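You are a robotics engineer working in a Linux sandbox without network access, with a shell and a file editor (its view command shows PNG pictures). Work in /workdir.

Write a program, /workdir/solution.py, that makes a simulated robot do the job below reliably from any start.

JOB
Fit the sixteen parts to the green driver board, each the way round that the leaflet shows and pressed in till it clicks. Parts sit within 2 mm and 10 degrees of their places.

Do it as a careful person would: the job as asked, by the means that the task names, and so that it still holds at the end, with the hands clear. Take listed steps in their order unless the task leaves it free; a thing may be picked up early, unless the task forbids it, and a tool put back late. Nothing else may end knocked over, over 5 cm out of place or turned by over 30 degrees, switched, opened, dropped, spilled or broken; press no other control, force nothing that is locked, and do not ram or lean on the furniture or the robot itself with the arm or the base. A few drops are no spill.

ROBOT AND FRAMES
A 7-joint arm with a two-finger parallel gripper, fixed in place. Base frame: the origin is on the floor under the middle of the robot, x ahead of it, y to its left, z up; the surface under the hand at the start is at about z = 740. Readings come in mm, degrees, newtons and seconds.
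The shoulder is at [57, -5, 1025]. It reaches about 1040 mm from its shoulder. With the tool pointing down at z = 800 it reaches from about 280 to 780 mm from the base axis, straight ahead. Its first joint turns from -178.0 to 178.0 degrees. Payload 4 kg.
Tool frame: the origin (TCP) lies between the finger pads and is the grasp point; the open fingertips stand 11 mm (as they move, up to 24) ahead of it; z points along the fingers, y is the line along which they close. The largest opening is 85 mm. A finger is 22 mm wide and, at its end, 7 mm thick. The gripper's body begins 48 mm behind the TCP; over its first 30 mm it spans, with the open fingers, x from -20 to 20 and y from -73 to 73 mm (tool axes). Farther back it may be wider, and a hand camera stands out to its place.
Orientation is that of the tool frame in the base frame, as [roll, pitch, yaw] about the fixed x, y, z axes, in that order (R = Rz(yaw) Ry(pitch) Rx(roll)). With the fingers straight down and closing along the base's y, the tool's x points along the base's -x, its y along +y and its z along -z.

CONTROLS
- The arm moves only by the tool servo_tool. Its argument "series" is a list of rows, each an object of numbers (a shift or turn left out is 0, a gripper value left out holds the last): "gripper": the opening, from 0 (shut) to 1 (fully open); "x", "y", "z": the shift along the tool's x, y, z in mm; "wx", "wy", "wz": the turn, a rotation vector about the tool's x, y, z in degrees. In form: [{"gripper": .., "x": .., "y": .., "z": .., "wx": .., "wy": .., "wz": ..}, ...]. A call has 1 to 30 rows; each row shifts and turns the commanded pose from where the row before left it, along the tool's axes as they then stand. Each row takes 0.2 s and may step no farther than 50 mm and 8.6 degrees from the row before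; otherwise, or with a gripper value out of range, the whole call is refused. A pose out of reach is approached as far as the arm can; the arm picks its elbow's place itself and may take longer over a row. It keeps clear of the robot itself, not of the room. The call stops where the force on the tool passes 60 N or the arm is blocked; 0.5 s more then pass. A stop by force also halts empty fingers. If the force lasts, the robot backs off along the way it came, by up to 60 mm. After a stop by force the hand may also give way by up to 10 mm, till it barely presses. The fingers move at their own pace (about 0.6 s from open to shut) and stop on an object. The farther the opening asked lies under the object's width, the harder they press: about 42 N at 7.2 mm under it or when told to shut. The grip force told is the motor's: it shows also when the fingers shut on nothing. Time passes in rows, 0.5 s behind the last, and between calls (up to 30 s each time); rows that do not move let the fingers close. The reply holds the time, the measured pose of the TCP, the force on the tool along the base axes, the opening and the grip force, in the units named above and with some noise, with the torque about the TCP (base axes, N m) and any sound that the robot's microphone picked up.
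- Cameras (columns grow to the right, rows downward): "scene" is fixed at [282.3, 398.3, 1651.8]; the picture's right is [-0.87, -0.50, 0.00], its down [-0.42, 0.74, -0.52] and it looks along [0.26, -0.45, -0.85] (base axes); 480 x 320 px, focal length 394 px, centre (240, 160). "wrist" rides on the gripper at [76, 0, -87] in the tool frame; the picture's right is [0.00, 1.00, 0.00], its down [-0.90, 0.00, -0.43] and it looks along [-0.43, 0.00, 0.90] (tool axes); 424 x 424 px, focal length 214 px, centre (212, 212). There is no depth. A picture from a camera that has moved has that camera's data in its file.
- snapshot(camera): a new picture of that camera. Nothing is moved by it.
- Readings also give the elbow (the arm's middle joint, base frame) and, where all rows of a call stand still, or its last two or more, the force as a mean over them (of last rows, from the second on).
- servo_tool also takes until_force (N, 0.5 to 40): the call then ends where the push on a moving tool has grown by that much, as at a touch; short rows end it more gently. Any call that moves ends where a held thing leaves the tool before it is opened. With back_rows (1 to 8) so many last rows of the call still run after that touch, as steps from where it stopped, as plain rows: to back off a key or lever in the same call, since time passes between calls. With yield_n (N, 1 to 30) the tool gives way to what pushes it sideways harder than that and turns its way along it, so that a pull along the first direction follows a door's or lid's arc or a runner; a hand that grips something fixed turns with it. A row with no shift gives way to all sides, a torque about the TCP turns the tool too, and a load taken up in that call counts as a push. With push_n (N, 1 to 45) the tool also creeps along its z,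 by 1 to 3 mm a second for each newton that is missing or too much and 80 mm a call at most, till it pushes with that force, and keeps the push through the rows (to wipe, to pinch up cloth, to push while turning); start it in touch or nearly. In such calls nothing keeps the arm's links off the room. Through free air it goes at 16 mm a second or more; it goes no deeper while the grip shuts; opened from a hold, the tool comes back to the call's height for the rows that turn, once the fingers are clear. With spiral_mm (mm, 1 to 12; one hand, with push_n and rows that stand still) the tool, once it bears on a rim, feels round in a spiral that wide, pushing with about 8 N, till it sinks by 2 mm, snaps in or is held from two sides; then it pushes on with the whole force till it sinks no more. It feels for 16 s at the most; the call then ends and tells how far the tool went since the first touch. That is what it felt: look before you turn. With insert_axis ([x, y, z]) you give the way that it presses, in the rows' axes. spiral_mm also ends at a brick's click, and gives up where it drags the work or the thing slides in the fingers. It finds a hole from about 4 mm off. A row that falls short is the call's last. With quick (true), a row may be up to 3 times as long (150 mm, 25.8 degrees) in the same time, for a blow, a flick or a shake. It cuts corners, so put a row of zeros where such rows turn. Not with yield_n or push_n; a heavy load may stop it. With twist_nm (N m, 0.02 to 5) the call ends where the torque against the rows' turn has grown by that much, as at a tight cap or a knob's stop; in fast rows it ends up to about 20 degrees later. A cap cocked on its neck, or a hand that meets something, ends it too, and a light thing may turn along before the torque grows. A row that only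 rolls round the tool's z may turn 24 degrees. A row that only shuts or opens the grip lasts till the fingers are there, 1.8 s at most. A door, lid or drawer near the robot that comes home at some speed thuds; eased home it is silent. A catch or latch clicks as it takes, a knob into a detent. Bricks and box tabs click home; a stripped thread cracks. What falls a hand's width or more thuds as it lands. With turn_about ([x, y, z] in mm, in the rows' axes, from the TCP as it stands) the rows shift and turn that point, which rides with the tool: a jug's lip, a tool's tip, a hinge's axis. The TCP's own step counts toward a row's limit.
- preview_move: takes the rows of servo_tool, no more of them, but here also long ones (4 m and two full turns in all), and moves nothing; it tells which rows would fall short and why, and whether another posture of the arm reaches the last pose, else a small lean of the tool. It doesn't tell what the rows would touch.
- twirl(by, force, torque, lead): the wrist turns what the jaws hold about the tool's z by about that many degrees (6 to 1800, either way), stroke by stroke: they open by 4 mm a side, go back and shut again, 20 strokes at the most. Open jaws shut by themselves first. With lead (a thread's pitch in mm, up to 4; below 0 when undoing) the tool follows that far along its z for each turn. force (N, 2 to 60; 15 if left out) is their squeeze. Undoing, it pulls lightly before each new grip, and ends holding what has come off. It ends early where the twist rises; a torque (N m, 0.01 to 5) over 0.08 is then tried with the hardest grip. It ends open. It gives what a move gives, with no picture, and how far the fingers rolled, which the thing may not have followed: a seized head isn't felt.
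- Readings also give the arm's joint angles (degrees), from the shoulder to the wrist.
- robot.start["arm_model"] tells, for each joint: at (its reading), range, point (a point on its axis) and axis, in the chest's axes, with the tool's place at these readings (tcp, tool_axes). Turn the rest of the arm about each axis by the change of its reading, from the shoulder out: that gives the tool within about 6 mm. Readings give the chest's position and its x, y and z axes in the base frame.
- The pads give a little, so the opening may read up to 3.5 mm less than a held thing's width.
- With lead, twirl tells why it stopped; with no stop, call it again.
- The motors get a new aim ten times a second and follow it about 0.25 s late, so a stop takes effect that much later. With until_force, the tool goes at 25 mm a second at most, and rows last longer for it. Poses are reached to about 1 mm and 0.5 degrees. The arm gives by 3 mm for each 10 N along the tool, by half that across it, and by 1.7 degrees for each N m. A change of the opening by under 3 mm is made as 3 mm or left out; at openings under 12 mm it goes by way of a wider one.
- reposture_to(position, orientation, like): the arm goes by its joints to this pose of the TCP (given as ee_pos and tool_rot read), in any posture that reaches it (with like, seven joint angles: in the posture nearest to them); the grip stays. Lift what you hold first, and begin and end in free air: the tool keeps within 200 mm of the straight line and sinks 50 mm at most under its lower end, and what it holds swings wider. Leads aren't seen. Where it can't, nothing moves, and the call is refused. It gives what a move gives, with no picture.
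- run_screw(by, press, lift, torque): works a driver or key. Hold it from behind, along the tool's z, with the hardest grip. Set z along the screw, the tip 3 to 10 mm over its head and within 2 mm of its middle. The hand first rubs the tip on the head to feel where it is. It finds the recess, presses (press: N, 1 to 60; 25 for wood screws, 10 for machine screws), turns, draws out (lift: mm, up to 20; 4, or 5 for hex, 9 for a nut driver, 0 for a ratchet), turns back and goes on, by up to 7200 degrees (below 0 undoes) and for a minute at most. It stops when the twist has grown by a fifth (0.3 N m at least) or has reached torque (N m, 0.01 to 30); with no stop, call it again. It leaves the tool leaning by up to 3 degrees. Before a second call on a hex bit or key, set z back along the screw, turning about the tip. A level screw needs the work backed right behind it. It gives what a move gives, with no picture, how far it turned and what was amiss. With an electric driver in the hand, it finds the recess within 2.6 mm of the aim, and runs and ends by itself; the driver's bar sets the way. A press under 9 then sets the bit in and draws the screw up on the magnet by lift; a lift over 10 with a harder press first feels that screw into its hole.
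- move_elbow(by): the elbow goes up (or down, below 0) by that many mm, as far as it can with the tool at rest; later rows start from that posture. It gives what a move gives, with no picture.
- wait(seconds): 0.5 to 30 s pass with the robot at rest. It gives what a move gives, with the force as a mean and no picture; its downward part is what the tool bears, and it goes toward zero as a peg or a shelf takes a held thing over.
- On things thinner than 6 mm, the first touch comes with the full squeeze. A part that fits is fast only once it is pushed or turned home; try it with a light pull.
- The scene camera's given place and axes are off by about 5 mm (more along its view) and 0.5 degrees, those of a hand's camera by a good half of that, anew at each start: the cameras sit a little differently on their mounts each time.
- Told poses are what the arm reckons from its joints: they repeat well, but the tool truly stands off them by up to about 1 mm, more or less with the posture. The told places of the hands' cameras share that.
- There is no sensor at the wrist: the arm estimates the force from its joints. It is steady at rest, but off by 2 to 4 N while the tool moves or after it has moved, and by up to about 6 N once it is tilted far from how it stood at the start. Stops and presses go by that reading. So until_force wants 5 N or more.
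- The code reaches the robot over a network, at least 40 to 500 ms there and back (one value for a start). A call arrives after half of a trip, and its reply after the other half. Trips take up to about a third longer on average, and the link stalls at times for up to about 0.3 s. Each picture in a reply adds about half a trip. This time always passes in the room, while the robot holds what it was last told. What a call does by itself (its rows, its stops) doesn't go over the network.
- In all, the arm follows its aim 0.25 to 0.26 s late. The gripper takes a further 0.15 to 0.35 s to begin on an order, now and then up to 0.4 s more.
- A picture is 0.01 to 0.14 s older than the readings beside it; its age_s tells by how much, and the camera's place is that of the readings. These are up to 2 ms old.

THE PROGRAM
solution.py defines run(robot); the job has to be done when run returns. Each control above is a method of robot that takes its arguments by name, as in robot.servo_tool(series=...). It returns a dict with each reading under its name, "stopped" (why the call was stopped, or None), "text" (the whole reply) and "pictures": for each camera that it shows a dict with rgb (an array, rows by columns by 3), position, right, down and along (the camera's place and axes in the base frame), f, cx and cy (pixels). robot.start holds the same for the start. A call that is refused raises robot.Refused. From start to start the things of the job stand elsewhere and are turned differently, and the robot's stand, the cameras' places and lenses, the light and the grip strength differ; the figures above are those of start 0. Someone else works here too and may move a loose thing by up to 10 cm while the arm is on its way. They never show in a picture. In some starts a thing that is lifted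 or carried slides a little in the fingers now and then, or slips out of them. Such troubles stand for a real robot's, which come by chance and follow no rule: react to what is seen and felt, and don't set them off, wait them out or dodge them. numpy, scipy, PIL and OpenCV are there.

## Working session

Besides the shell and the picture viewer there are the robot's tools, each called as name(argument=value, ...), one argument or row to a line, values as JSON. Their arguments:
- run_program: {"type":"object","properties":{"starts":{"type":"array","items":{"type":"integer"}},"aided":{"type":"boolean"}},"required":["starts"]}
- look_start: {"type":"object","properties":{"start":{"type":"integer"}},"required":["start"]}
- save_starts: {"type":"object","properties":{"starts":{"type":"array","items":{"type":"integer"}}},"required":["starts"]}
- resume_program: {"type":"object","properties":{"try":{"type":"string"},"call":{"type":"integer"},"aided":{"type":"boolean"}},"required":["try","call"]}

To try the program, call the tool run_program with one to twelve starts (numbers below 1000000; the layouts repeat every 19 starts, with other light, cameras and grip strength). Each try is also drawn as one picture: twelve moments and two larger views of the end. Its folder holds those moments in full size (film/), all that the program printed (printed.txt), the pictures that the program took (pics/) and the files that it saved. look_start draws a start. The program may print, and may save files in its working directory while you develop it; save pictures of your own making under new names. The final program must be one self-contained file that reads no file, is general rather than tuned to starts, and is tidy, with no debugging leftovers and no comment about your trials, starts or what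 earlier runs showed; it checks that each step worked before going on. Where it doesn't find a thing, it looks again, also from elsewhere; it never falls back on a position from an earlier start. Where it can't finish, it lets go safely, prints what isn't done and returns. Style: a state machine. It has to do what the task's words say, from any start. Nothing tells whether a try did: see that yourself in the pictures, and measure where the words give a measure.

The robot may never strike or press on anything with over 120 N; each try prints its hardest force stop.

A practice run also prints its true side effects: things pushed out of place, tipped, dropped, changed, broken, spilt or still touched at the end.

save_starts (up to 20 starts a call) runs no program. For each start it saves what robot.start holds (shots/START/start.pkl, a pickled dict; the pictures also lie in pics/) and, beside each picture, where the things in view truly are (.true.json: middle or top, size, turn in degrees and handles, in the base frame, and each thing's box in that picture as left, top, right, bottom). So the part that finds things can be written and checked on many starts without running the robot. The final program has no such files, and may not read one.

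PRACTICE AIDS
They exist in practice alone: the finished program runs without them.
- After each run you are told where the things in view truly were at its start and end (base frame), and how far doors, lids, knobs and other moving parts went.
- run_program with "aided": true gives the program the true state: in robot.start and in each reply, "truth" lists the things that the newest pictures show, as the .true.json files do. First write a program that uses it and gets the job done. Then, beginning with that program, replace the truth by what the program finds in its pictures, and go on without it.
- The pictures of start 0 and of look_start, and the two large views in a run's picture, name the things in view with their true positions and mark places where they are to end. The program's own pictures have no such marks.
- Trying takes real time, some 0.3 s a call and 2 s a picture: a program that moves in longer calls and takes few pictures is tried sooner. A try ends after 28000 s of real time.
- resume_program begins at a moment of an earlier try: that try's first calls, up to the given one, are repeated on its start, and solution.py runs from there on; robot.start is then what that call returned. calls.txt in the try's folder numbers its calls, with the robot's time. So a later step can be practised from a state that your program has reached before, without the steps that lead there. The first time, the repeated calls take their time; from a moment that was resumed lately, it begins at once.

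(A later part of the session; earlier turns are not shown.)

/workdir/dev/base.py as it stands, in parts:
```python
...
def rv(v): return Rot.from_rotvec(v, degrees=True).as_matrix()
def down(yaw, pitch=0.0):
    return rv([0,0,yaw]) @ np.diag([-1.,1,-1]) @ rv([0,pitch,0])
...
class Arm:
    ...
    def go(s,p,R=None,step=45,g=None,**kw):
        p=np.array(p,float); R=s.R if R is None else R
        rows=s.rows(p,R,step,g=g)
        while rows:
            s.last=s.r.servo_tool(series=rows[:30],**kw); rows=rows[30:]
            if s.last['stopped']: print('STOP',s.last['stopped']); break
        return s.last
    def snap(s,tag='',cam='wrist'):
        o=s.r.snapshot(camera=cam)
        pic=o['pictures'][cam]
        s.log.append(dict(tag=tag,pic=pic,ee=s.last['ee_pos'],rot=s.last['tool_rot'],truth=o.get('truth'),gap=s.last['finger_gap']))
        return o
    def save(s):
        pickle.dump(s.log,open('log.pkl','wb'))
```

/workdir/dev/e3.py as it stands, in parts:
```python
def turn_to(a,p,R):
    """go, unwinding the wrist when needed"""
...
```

View /workdir/pics/p0.png

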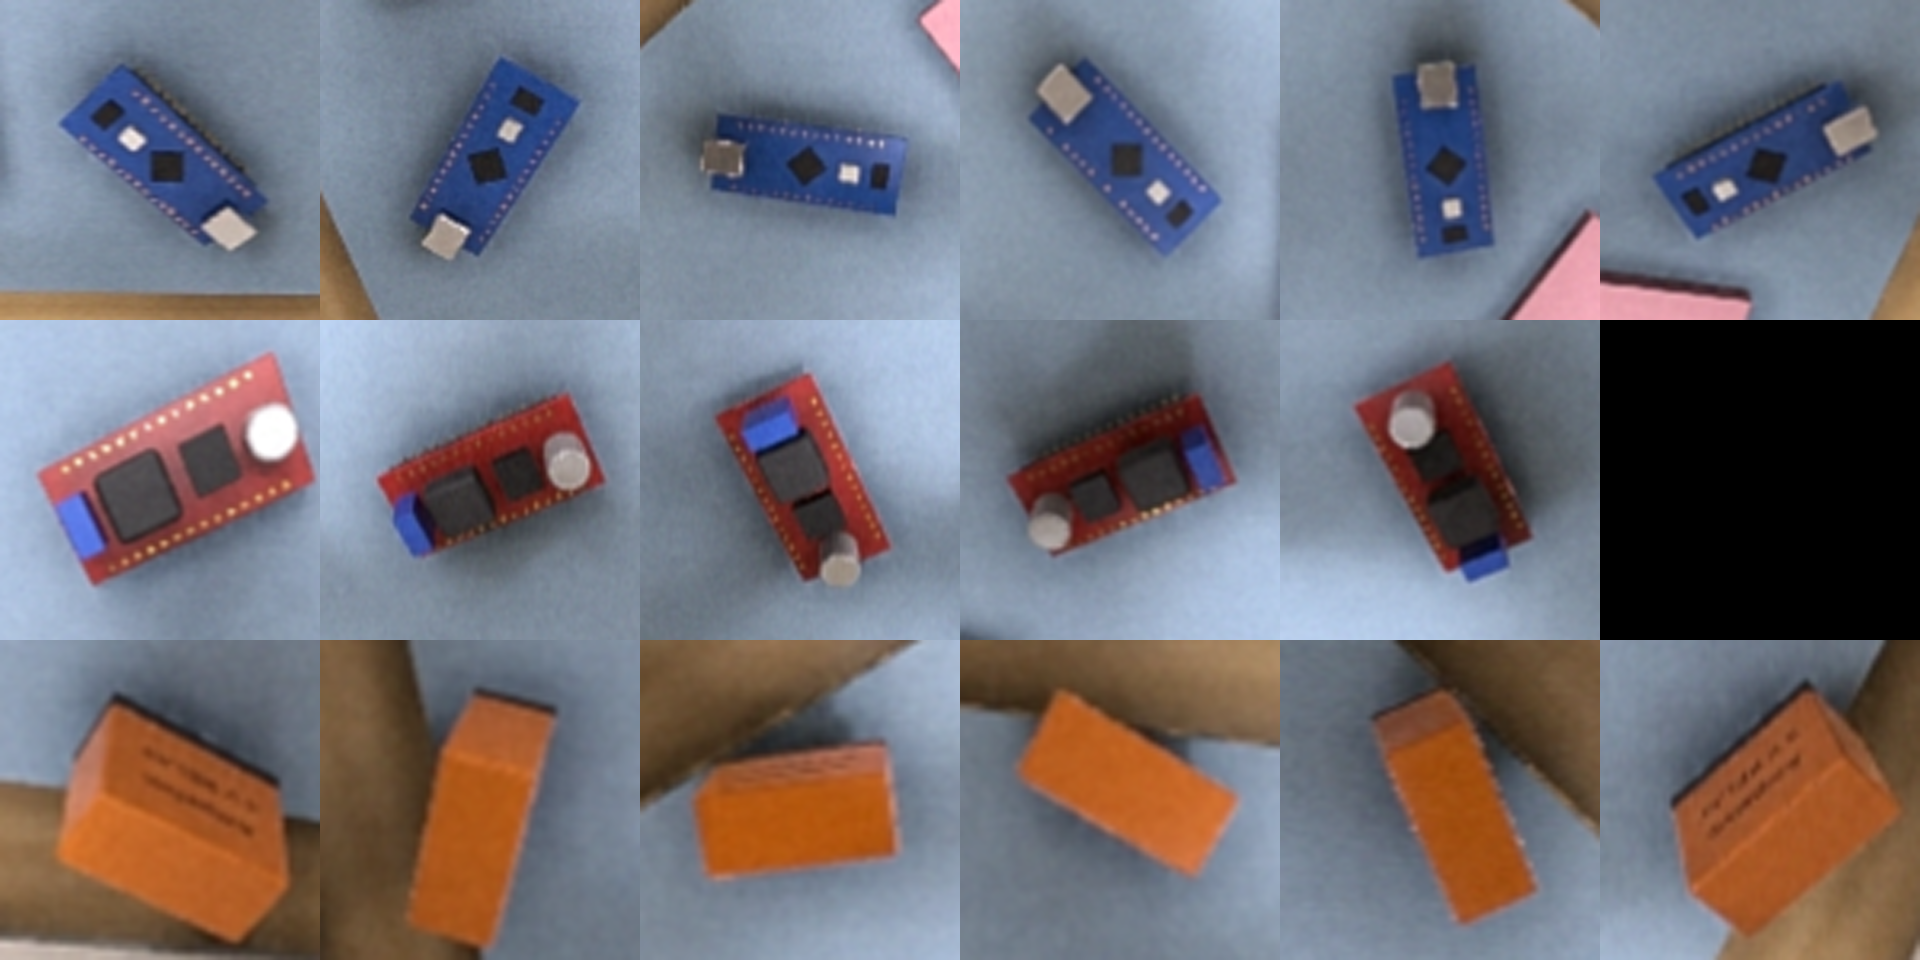

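View /workdir/pics/p1.png

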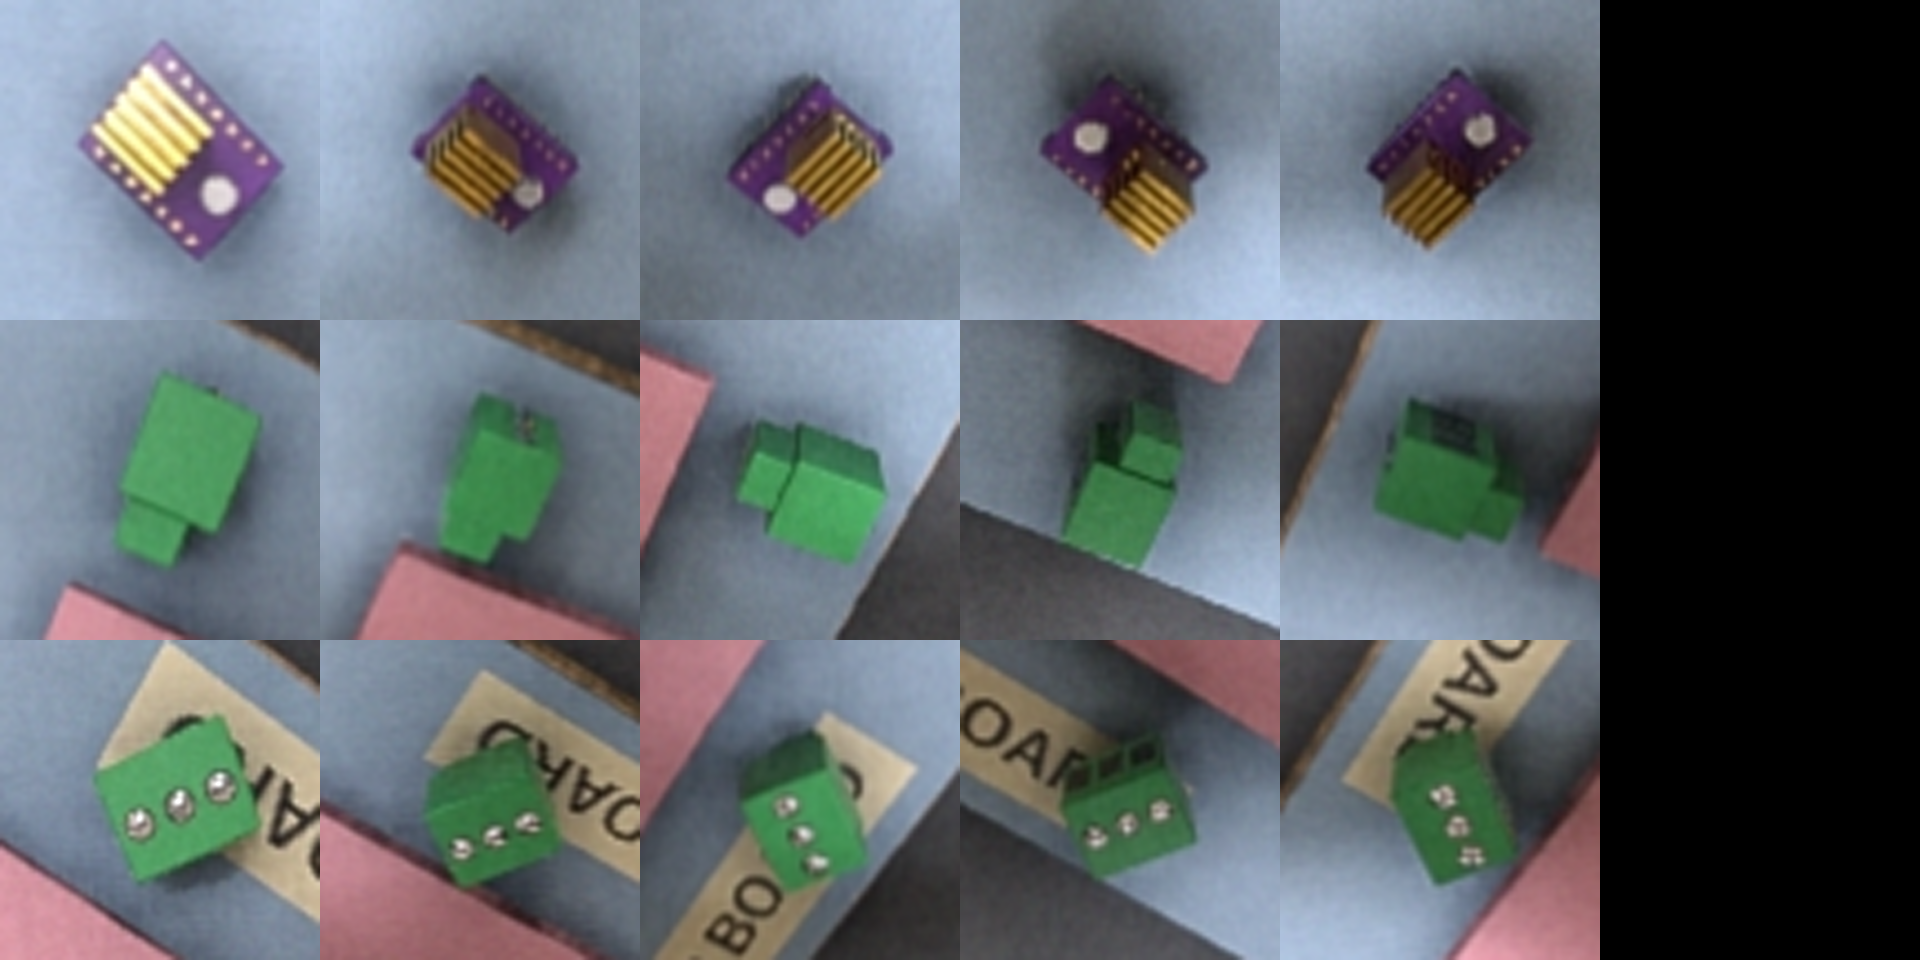

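View /workdir/pics/p2.png

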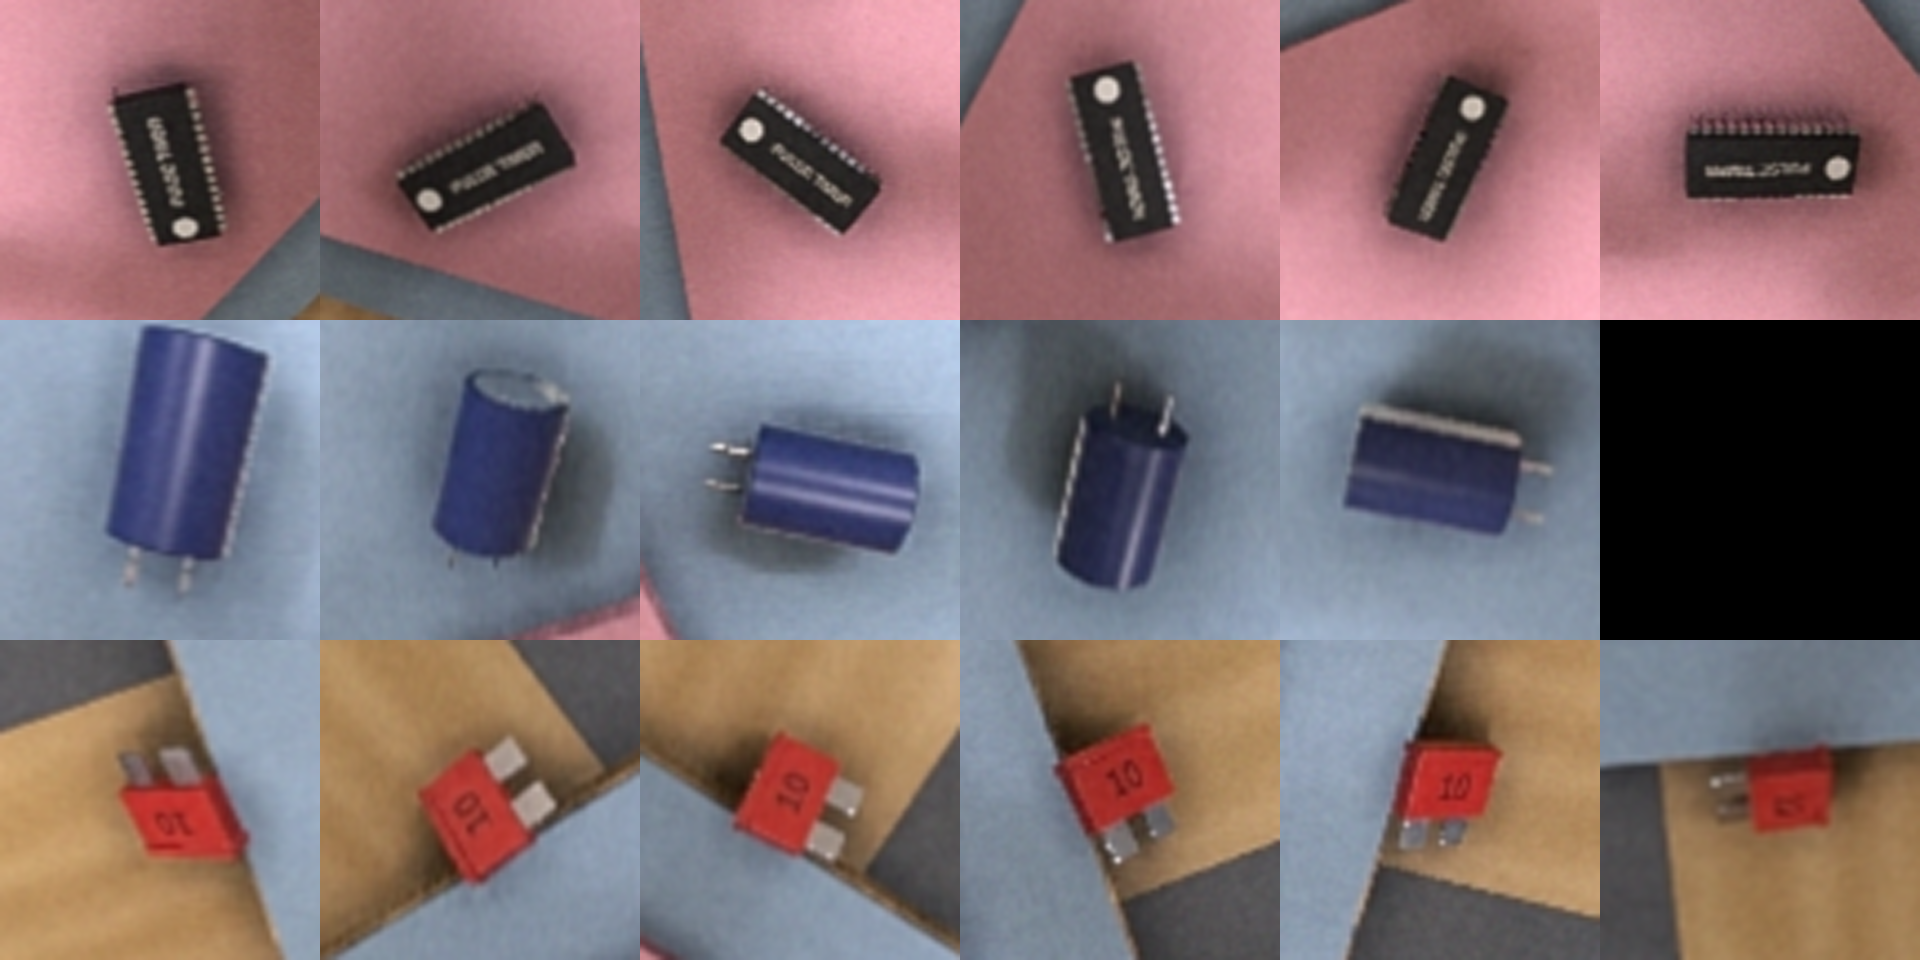

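View /workdir/pics/a.png

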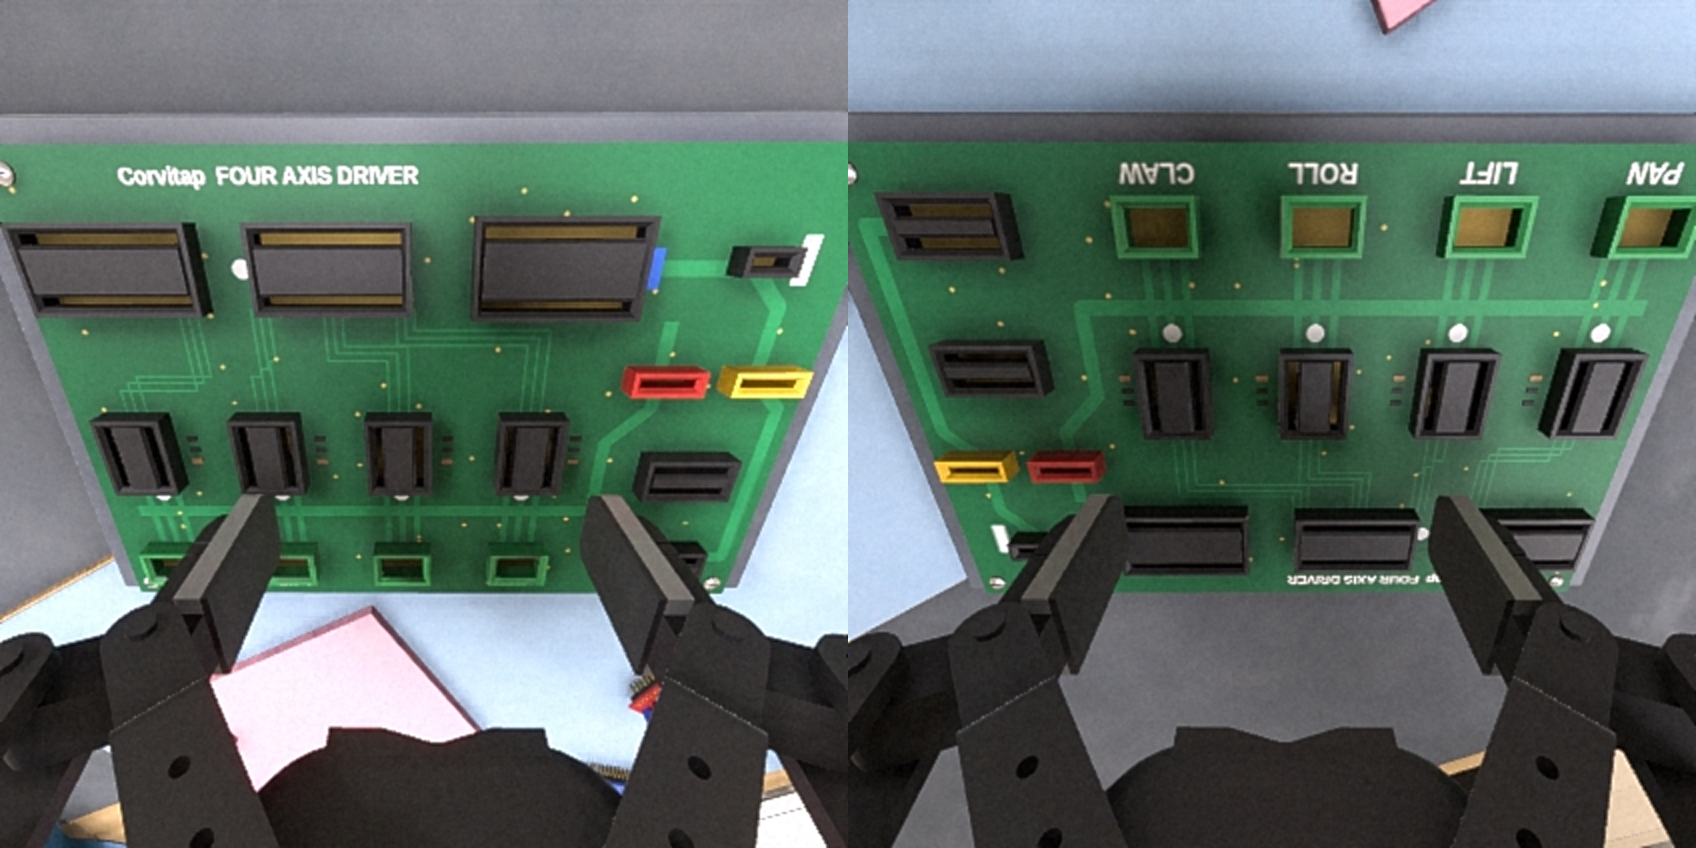

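```bash
cd /workdir; cat > dev/t4.py <<'E'
import pickle,numpy as np,cv2
from scipy.optimize import least_squares
from scipy.spatial.transform import Rotation as Rot
from scipy import ndimage as ni
from scipy.cluster.hierarchy import fcluster,linkage
from scipy.sparse import lil_matrix
L=[l for l in pickle.load(open('runs/005_start0/log.pkl','rb')) if l['tag'].startswith('board')]
def camR(p):
    M=np.c_[p['right'],p['down'],p['along']];u,s,v=np.linalg.svd(M);return u@v
for l in L[:8]:
    R=Rot.from_euler('xyz',l['rot'],degrees=True).as_matrix();p=l['pic']
    print(np.round(R.T@(p['position']-l['ee']),2),np.round(Rot.from_matrix(R.T@camR(p)).as_rotvec(degrees=True),2),p['age_s'])
Bc=np.array([514,-128,764.]);RB=Rot.from_euler('z',59,degrees=True).as_matrix()
obs=[]
for i,l in enumerate(L):
    p=l['pic'];im=p['rgb'].astype('f4');r=im[...,0]
    d=cv2.GaussianBlur(r,(0,0),.9)-cv2.GaussianBlur(r,(0,0),2.2)
    bg=cv2.medianBlur(p['rgb'],9).astype('f4')
    ok=(d==ni.maximum_filter(d,7))&(d>7)&(bg[...,1]>1.25*bg[...,0])&(bg[...,1]>1.1*bg[...,2])&(im[...,0]>1.25*im[...,2])
    for v,u in zip(*np.nonzero(ok)):
        if min(u,v)<5 or max(u,v)>418: continue
        w=(r[v-4:v+5,u-4:u+5]-bg[v,u,0]);ring=np.r_[w[0],w[-1],w[:,0],w[:,-1]]
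        if np.abs(ring).max()>.35*w.max():continue
        w=np.clip(w-.2*w.max(),0,None);yy,xx=np.mgrid[-4:5,-4:5]
        uu,vv=u+(w*xx).sum()/w.sum()+.5,v+(w*yy).sum()/w.sum()+.5
        dd=camR(p)@[(uu-212)/p['f'],(vv-212)/p['f'],1];P=p['position']+dd*(764-p['position'][2])/dd[2]
        q=RB.T@(P-Bc)
        if abs(q[0])<110 and abs(q[1])<72: obs.append((i,uu,vv,*P))
obs=np.array(obs);lab=fcluster(linkage(obs[:,3:5],'average'),5,'distance')
keep=[k for k in set(lab) if (lab==k).sum()>=6];m=np.isin(lab,keep);obs=obs[m];lab=np.searchsorted(sorted(keep),lab[m])
n=len(keep);print(n,len(obs));P0=np.array([obs[lab==k,3:].mean(0) for k in range(n)]);vi=obs[:,0].astype(int)
C=np.array([l['pic']['position'] for l in L]);RC=np.array([camR(l['pic']) for l in L])
def unpack(x):return x[:6],x[6:11],x[11:11+3*n].reshape(n,3),x[11+3*n:].reshape(-1,6)
def cams(x):
    h,k,P,e=unpack(x)
    R=RC@Rot.from_rotvec(h[3:]+e[:,3:],degrees=True).as_matrix();c=C+np.einsum('nij,nj->ni',RC,h[:3]+e[:,:3]);return c,R
def res(x,se,sk):
    h,k,P,e=unpack(x);c,R=cams(x)
    q=np.einsum('nji,nj->ni',R[vi],P[lab]-c[vi]);a=q[:,:2]/q[:,2:];r2=(a**2).sum(1,keepdims=True)
    uv=a*(1+k[1]*r2+k[4]*r2*r2)*214.4*(1+k[0])+212+k[2:4]
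    return np.r_[(uv-obs[:,1:3]).ravel()/.15,(e/se).ravel(),k/sk]
for se,sk in ((np.ones(6)*1e-3,np.ones(5)*1e-5),(np.ones(6)*1e-3,np.ones(5)*3),(np.array([.5,.5,.5,.1,.1,.1]),np.ones(5)*3),(np.array([.5,.5,.5,.1,.1,.1]),np.ones(5)*1e-5)):
    x=np.r_[np.zeros(11),P0.ravel(),np.zeros(6*len(L))]
    s=least_squares(res,x,args=(se,sk),loss='soft_l1',x_scale='jac',max_nfev=25);x=s.x;h,k,P,e=unpack(x)
    r=res(x,se,sk)[:2*len(obs)]*.15
    print('h',h.round(2),'k',k.round(4),'med',np.median(abs(r)).round(3),'e',e.std(0).round(2),'z',np.median(P[:,2]),P[:,2].std())
c,R=cams(x)
print(np.einsum('nij,nj->ni',RC,e[:,:3]).round(2))
pickle.dump(dict(c=c,R=R,P=P,h=h,e=e),open('dev/ba0.pkl','wb'))
E
python3 dev/t4.py
```

```text
[ 76.11   0.5  -86.77] [-19.95 -19.99  88.49] 0.025
[ 7.595e+01 -1.000e-02 -8.701e+01] [-20.1  -20.01  88.55] 0.039
[ 76.11  -0.12 -86.57] [-20.03 -20.12  88.57] 0.035
[ 77.49  -0.19 -87.4 ] [-19.84 -20.17  88.55] 0.025
[ 77.12   0.33 -86.66] [-19.99 -20.05  88.48] 0.032
[ 76.6    0.25 -87.28] [-19.9  -19.92  88.62] 0.032
[ 76.89   0.74 -86.7 ] [-20.04 -20.11  88.59] 0.032
[ 76.     0.09 -87.03] [-19.84 -19.64  88.49] 0.044
27 282
h [-1.9  -0.09  1.7   0.04  0.03 -0.17] k [-0. -0.  0. -0. -0.] med 0.136 e [0. 0. 0. 0. 0. 0.] z 766.0572212131995 0.2803653613126022
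h [-1.72 -0.03  1.06 -0.04  0.02 -0.19] k [ 0.0044  0.001   0.2375  0.3636 -0.0007] med 0.139 e [0. 0. 0. 0. 0. 0.] z 766.1267287298535 0.2707565168749962
h [-0.36  0.    0.33  0.   -0.06 -0.05] k [ 2.800e-03  9.000e-04  5.548e-01  9.360e-02 -5.000e-04] med 0.036 e [0.49 0.38 0.41 0.05 0.04 0.03] z 765.236654062662 0.2304548019095279
h [-0.32  0.02  0.3  -0.01 -0.07 -0.05] k [ 0. -0.  0.  0. -0.] med 0.048 e [0.45 0.39 0.38 0.06 0.06 0.04] z 765.5153787922584 0.25174999232663564
[[-0.22 -0.94  0.42]
 [ 0.76 -0.8   0.59]
 [ 0.94  0.2   0.42]
 [ 0.26  0.73 -0.11]
 [-0.55  0.51  0.26]
 [-0.69 -0.42 -0.01]
 [-0.67 -1.9  -0.27]
 [-1.23 -1.08  0.01]
 [-0.46 -0.68 -0.42]
 [-0.38 -1.46 -0.31]
 [ 0.46 -0.85 -0.2 ]
 [-0.24 -0.33 -0.48]
 [-1.15 -0.13 -0.51]
 [-1.72  0.5  -0.25]
 [-1.63  1.   -0.09]
 [-1.01  0.35 -0.4 ]
 [-0.58  0.73 -0.34]
 [-0.77  1.4  -0.18]
 [ 0.33  0.65 -0.81]
 [-0.45  0.93 -0.3 ]
 [ 0.18  1.44 -0.4 ]
 [ 1.    0.75 -0.58]
 [ 1.43  1.3  -0.33]
 [ 0.63  1.59 -0.06]
 [ 0.94 -1.17 -0.16]
 [ 0.37 -0.56 -0.05]
 [ 0.94 -0.26 -0.62]
 [ 1.4  -0.74 -0.43]
 [ 1.8  -0.33 -0.21]
 [ 1.11  0.2  -0.32]]
```

```bash
cd /workdir; sed -i 's/^for se,sk in .*/x=np.r_[np.zeros(11),P0.ravel(),np.zeros(6*len(L))]\nfor se,sk in ((np.ones(6)*1e-3,np.ones(5)*1e-5),(np.array([.15,.15,.15,.04,.04,.04]),np.ones(5)*1e-5)):/; /^    x=np.r_/d; s/max_nfev=25/max_nfev=80/' dev/t4.py; python3 dev/t4.py | sed -n 9,14p
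cat > dev/t5.py <<'E'
import pickle,numpy as np,cv2,sys
from scipy.spatial.transform import Rotation as Rot
L=[l for l in pickle.load(open('runs/005_start0/log.pkl','rb')) if l['tag'].startswith('board')]
B=pickle.load(open('dev/ba0.pkl','rb'));P=B['P']
A=np.c_[P[:,:2]-[514,-128],np.ones(len(P))];co=np.linalg.lstsq(A,P[:,2],rcond=None)[0];print(co,(A@co-P[:,2]).std())
nz=np.array([-co[0],-co[1],1]);nz/=np.linalg.norm(nz)
def frame(yaw=59,dx=0,dy=0):
    ex=np.array([np.cos(np.radians(yaw)),np.sin(np.radians(yaw)),0]);ex-=nz*(ex@nz);ex/=np.linalg.norm(ex);R=np.c_[ex,np.cross(nz,ex),nz]
    return R,np.array([514,-128,co[2]])+R@[dx,dy,0]
def ortho(RB,O,h,x0,x1,y0,y1,s,pw=12):
    xx,yy=np.meshgrid(np.arange(x0,x1,1/s)+.5/s,np.arange(y1,y0,-1/s)-.5/s)
    W=np.stack([xx,yy,xx*0+h],-1)@RB.T+O;acc=0;ws=1e-30
    for l,c,R in zip(L[6:],B['c'][6:],B['R'][6:]):
        q=(W-c)@R;u=(q[...,0]/q[...,2]*214.4+211.5).astype('f4');v=(q[...,1]/q[...,2]*214.4+211.5).astype('f4')
        d=c-W;w=(d[...,2]/np.linalg.norm(d,axis=-1))**pw*((u>2)&(u<421)&(v>2)&(v<243))
        acc=acc+cv2.remap(l['pic']['rgb'].astype('f4'),u,v,cv2.INTER_CUBIC)*w[...,None];ws=ws+w
    return acc/ws[...,None]
if __name__=='__main__':
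    RB,O=frame()
    for n,h in (('a',0),('b',8)):
        im=ortho(RB,O,h,-130,130,-85,85,6.5);im=np.clip(255*(np.clip(im,0,255)/255)**.7,0,255).astype('u1').copy()
        for x in range(-120,121,20):
            u=int((x+130)*6.5);cv2.line(im,(u,0),(u,14),(255,0,255));cv2.putText(im,str(x),(u+2,26),0,.45,(255,0,255))
        for y in range(-80,81,20):
            v=int((85-y)*6.5);cv2.line(im,(0,v),(14,v),(255,0,255));cv2.putText(im,str(y),(16,v+4),0,.45,(255,0,255))
        cv2.imwrite(f'pics/{n}.png',im[...,::-1])
E
python3 dev/t5.py
```

```text
27 282
h [-1.9  -0.1   1.7   0.04  0.03 -0.17] k [-0. -0.  0. -0. -0.] med 0.136 e [0. 0. 0. 0. 0. 0.] z 766.0571723512268 0.28036621895916997
h [-1.92  0.08  1.56  0.08  0.03 -0.16] k [ 0. -0.  0. -0. -0.] med 0.03 e [0.09 0.08 0.09 0.01 0.01 0.01] z 766.1420244411781 0.2291993921627165
[[-0.02 -0.08  0.02]
 [ 0.06 -0.09  0.04]
 [ 0.06  0.    0.01]
[-1.72114252e-04  1.11770618e-03  7.66209331e+02] 0.22588190080780945
```

View /workdir/pics/b.png

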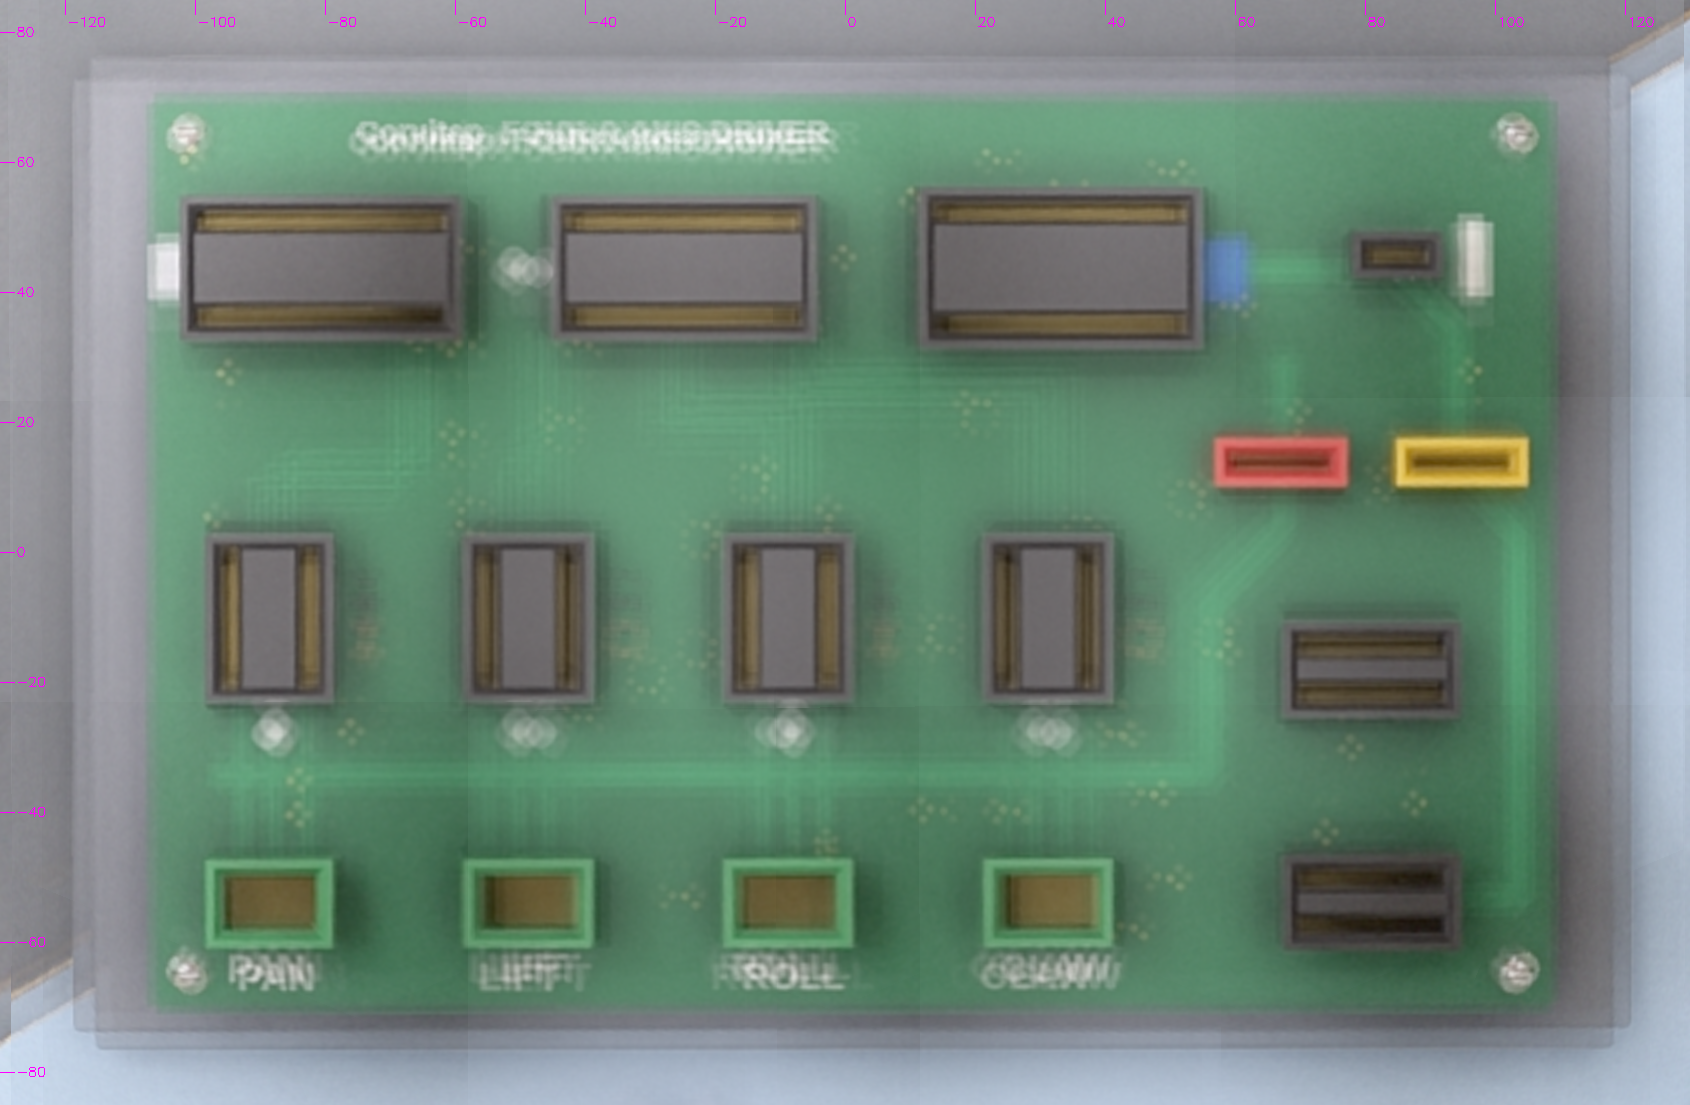

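```bash
cd /workdir
python3 - <<'E'
s=open('/workdir/dev/e3.py').read()
open('/workdir/dev/base.py','a').write(s[:s.index('def run')])
E
cat > dev/e4.py <<'E'
def run(robot):
    a=Arm(robot)
    S=robot.start['pictures']['scene']
    P=S['position']+S['along']*400
    z=-S['right']; 
    a.go([500,150,1150],down(30,-45))
    for g in (1.,.25):
        for x in ((-S['down'],S['along'],S['down']) if g==1 else (S['down'],S['along'],-S['down'])):
            R=np.c_[x,np.cross(z,x),z]
            o=turn_to(a,P+z*120,R); o=a.go(a.p,R,g=g); robot.wait(seconds=1)
            print(o['ee_pos'],o['tool_rot'],o['finger_gap'],o['joint angles'])
            a.snap('grip','scene')
    a.go([550,100,1150],down(30,-45)); a.go([550,0,950],down(0))
    for g in (0,.06,.12,.2,.3,.45,.6,.8,1):
        a.last=robot.servo_tool(series=[{'gripper':g}]); print(g,a.last['finger_gap'],a.last['grasp_force']); a.snap('gap')
    parts=[('ctrl',762,-160,763),('power',694,-102,769),('relay',798,-55,781),('drv',623,54,770),('plugS',532,130,765),('plug',534,215,769),('chip',693,250,765),('cap',550,-338,767),('fuse',672,-397,755)]
    for n,x,y,z in parts:
        az=math.degrees(math.atan2(y,x))
        for k,yaw in enumerate((-50,0,50)):
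            R=down(yaw+az,-28)
            p=np.array([x,y,max(z+22,800)])-rv([0,0,yaw+az])[:,0]*22
            if k==0: turn_to(a,p+[0,0,50],R)
            o=turn_to(a,p,R); a.snap(n)
            e=np.linalg.norm(a.p-p)
            if e>3: print(n,k,'short',e)
        a.go(a.p+[0,0,50])
    print(robot.preview_move(series=[{'z':300.,'wy':-50.}]))
    print(robot.preview_move(series=[{'z':-50.},{'wz':200.}]))
    a.save()
E
cat dev/base.py dev/e4.py > solution.py
```

```text
(no output)
```

run_program(
  starts=[0],
)

```text
start 0: the program ran to its end; ended at 193 s after 119 calls; force stops 0; side effects: none; picture: runs/006_start0/film.png
truly, at the start (base frame, mm): driver board middle [514.0, -128.0, 761.0], turned 59.0 degrees; controller module middle [762.0, -160.0, 756.0], turned -137.0 degrees; pulse timer chip middle [693.0, 250.0, 760.0], turned -136.0 degrees; power module middle [694.0, -102.0, 759.0], turned -63.0 degrees; capacitor middle [550.0, -338.0, 757.0], turned 56.0 degrees; motor driver middle [742.0, 79.0, 759.0], turned 28.0 degrees; terminal plug middle [532.0, 130.0, 757.0], turned 172.0 degrees; motor driver middle [623.0, 54.0, 759.0], turned 152.0 degrees; terminal plug middle [610.0, 298.0, 759.0], turned 2.0 degrees; motor driver middle [590.0, 224.0, 765.0], turned -25.0 degrees; terminal plug middle [610.0, 331.0, 750.0], turned -118.0 degrees; motor driver middle [474.0, 161.0, 750.0], turned 163.0 degrees; terminal plug middle [534.0, 215.0, 759.0], turned 146.0 degrees; relay middle [798.0, -55.0, 765.0], turned -114.0 degrees; red fuse middle [672.0, -397.0, 747.0], turned 96.0 degrees; relay middle [794.0, -369.0, 765.0], turned 150.0 degrees
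truly, at the end (base frame, mm): driver board middle [514.0, -128.0, 761.0], turned 59.0 degrees; controller module middle [762.0, -160.0, 756.0], turned -137.0 degrees; pulse timer chip middle [693.0, 250.0, 760.0], turned -136.0 degrees; power module middle [694.0, -102.0, 759.0], turned -63.0 degrees; capacitor middle [550.0, -338.0, 757.0], turned 56.0 degrees; motor driver middle [742.0, 79.0, 759.0], turned 28.0 degrees; terminal plug middle [532.0, 130.0, 757.0], turned 172.0 degrees; motor driver middle [623.0, 54.0, 759.0], turned 152.0 degrees; terminal plug middle [610.0, 298.0, 759.0], turned 2.0 degrees; motor driver middle [590.0, 224.0, 765.0], turned -25.0 degrees; terminal plug middle [610.0, 331.0, 750.0], turned -118.0 degrees; motor driver middle [474.0, 161.0, 750.0], turned 163.0 degrees; terminal plug middle [534.0, 215.0, 759.0], turned 146.0 degrees; relay middle [798.0, -55.0, 765.0], turned -114.0 degrees; red fuse middle [672.0, -397.0, 747.0], turned 96.0 degrees; relay middle [794.0, -369.0, 765.0], turned 150.0 degrees
[490.1, 277.2, 1310.3] [-90.1, -31.6, -60.0] 85.0 [-24.4, -17.3, -44.2, 124.1, 26.4, -26.2, -94.6]
[489.7, 276.9, 1310.1] [-89.7, 58.2, -60.1] 85.0 [4.9, -12.4, -25.1, 124.9, 0.4, -23.8, -153.8]
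[490.0, 277.2, 1310.2] [90.0, 31.3, 119.8] 85.0 [111.4, -25.5, 49.5, 126.7, -50.3, -44.8, -175.2]
[490.0, 276.9, 1310.7] [90.0, 31.4, 119.8] 21.4 [115.0, -27.5, 50.5, 126.7, -51.6, -47.3, -172.2]
[489.6, 277.3, 1310.5] [-89.6, 58.7, -60.0] 21.4 [88.6, -17.3, 38.1, 126.5, -41.0, -34.3, -101.5]
[489.8, 276.3, 1310.4] [-89.7, -31.5, -60.2] 21.4 [62.2, -13.1, 19.8, 126.2, -28.3, -28.0, -28.4]
0 0.0 33.9
0.06 5.9 0.0
0.12 10.1 0.3
0.2 16.8 0.1
0.3 26.1 0.1
0.45 37.8 0.1
0.6 50.7 0.0
0.8 67.9 0.1
1 84.6 0.0
plug 0 short 44.818122822440614
chip 0 short 53.89356314890003
{'stopped': None, 'text': 'every row is in reach', 'every row is in reach': '', 'pictures': {}}
{'stopped': None, 'text': 'every row is in reach', 'every row is in reach': '', 'pictures': {}}
```

```bash
cd /workdir; cat > dev/t6.py <<'E'
import pickle,numpy as np,cv2
from scipy.spatial.transform import Rotation as Rot
L=[l for l in pickle.load(open('runs/006_start0/log.pkl','rb')) if l['tag']=='grip']
ims=[]
for k,l in enumerate(L):
    if k in (2,5):continue
    R=Rot.from_euler('xyz',l['rot'],degrees=True).as_matrix();p=l['pic'];s=2.
    ax=R[:,0] if abs(R[:,0]@p['down'])>.7 else R[:,1]
    zz,aa=np.meshgrid(np.arange(-340,50,1/s),np.arange(120,-100,-1/s))
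    P=np.array(l['ee'])+zz[...,None]*R[:,2]+aa[...,None]*ax-p['position']
    z=P@p['along'];im=cv2.remap(p['rgb'],(P@p['right']/z*p['f']+239.5).astype('f4'),(P@p['down']/z*p['f']+159.5).astype('f4'),cv2.INTER_CUBIC)
    im=(255*(im/255.)**.65).astype('u1')
    for t in range(-320,50,20):
        u=int((t+340)*s);cv2.putText(im,str(t),(u-12,10),0,.3,(255,0,255))
        for b in range(-80,120,20): cv2.circle(im,(u,int((120-b)*s)),1,(255,0,255),-1)
    for b in range(-80,120,20):cv2.putText(im,str(b),(0,int((120-b)*s)+3),0,.35,(255,0,255))
    ims.append(im)
cv2.imwrite('pics/a.png',np.vstack([np.hstack(ims[:2]),np.hstack(ims[2:])])[...,::-1])
L=[l for l in pickle.load(open('runs/006_start0/log.pkl','rb')) if l['tag']=='gap']
cv2.imwrite('pics/b.png',np.hstack([cv2.resize((255*(L[i]['pic']['rgb'][170:,112:312]/255.)**.6).astype('u1'),None,fx=2,fy=2,interpolation=cv2.INTER_CUBIC) for i in (0,1,3,5)])[...,::-1])
E
python3 dev/t6.py
```

```text
(no output)
```

View /workdir/pics/a.png

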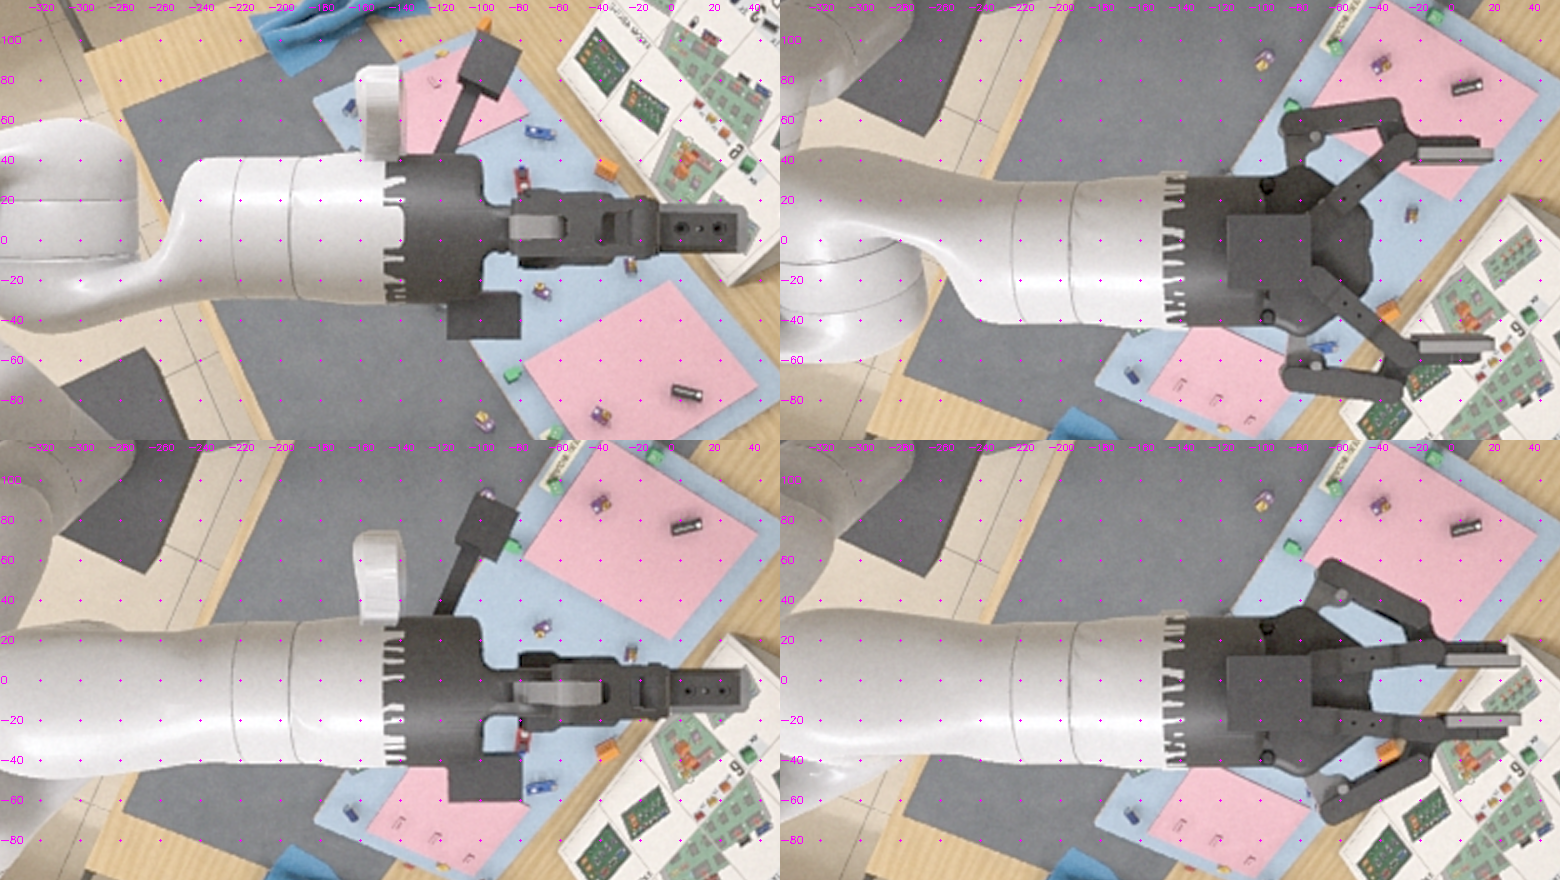

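View /workdir/pics/b.png

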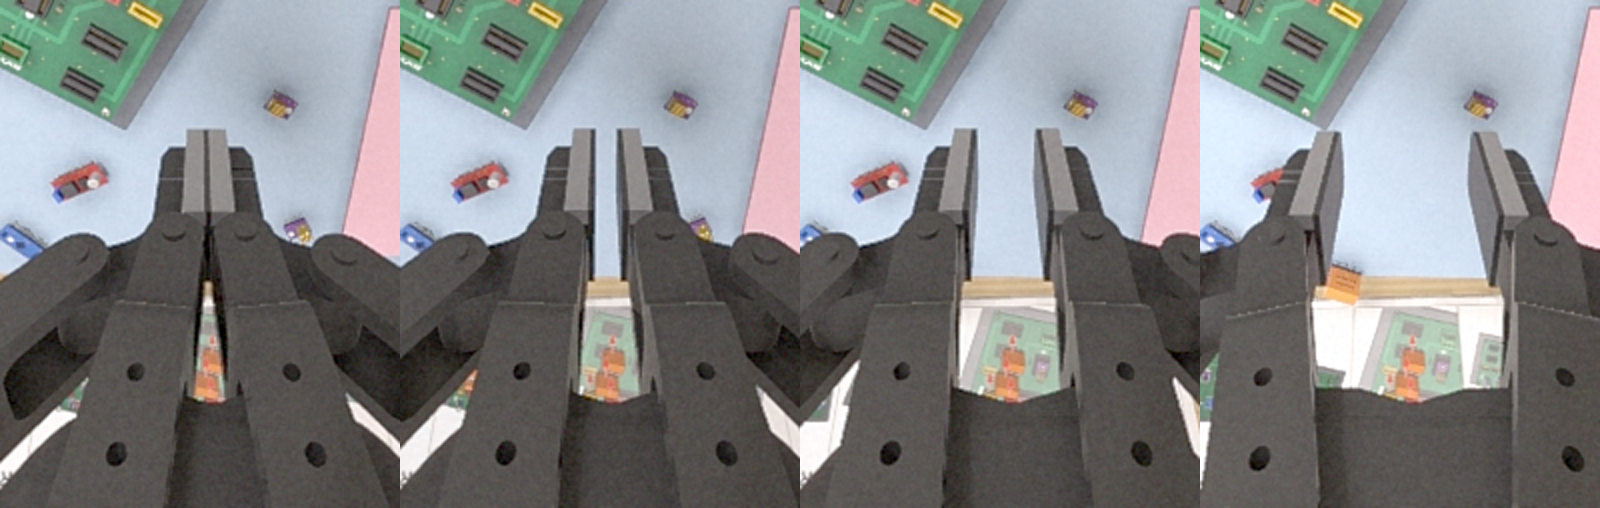

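```bash
cd /workdir
cat > dev/t7.py <<'E'
import pickle,numpy as np,cv2
from scipy.spatial.transform import Rotation as Rot
L=pickle.load(open('runs/006_start0/log.pkl','rb'))
def proj(p,P):
    P=np.asarray(P,float)-p['position'];z=P@p['along'];return np.stack([P@p['right']/z*p['f']+p['cx'],P@p['down']/z*p['f']+p['cy']],-1)
parts=[('ctrl',762,-160,756),('power',694,-102,759),('relay',798,-55,765),('drv',623,54,759),('plugS',532,130,757),('plug',534,215,759),('chip',693,250,760),('cap',550,-338,757)]
rows=[]
for n,x,y,z in parts:
    r=[]
    for l in L:
        if l['tag']==n:
            u,v=proj(l['pic'],[x,y,z]); h=40 if n in('ctrl','power','chip') else 32
            c=cv2.getRectSubPix(l['pic']['rgb'],(2*h,2*h),(u,v))[::-1,::-1]; r.append(cv2.resize((255*(c/255.)**.75).astype('u1'),(300,300),interpolation=cv2.INTER_CUBIC))
    rows.append(np.hstack(r))
cv2.imwrite(f'pics/a.png',np.hstack([np.vstack(rows[:4]),np.vstack(rows[4:])])[...,::-1])
E
python3 dev/t7.py
```

```text
(no output)
```

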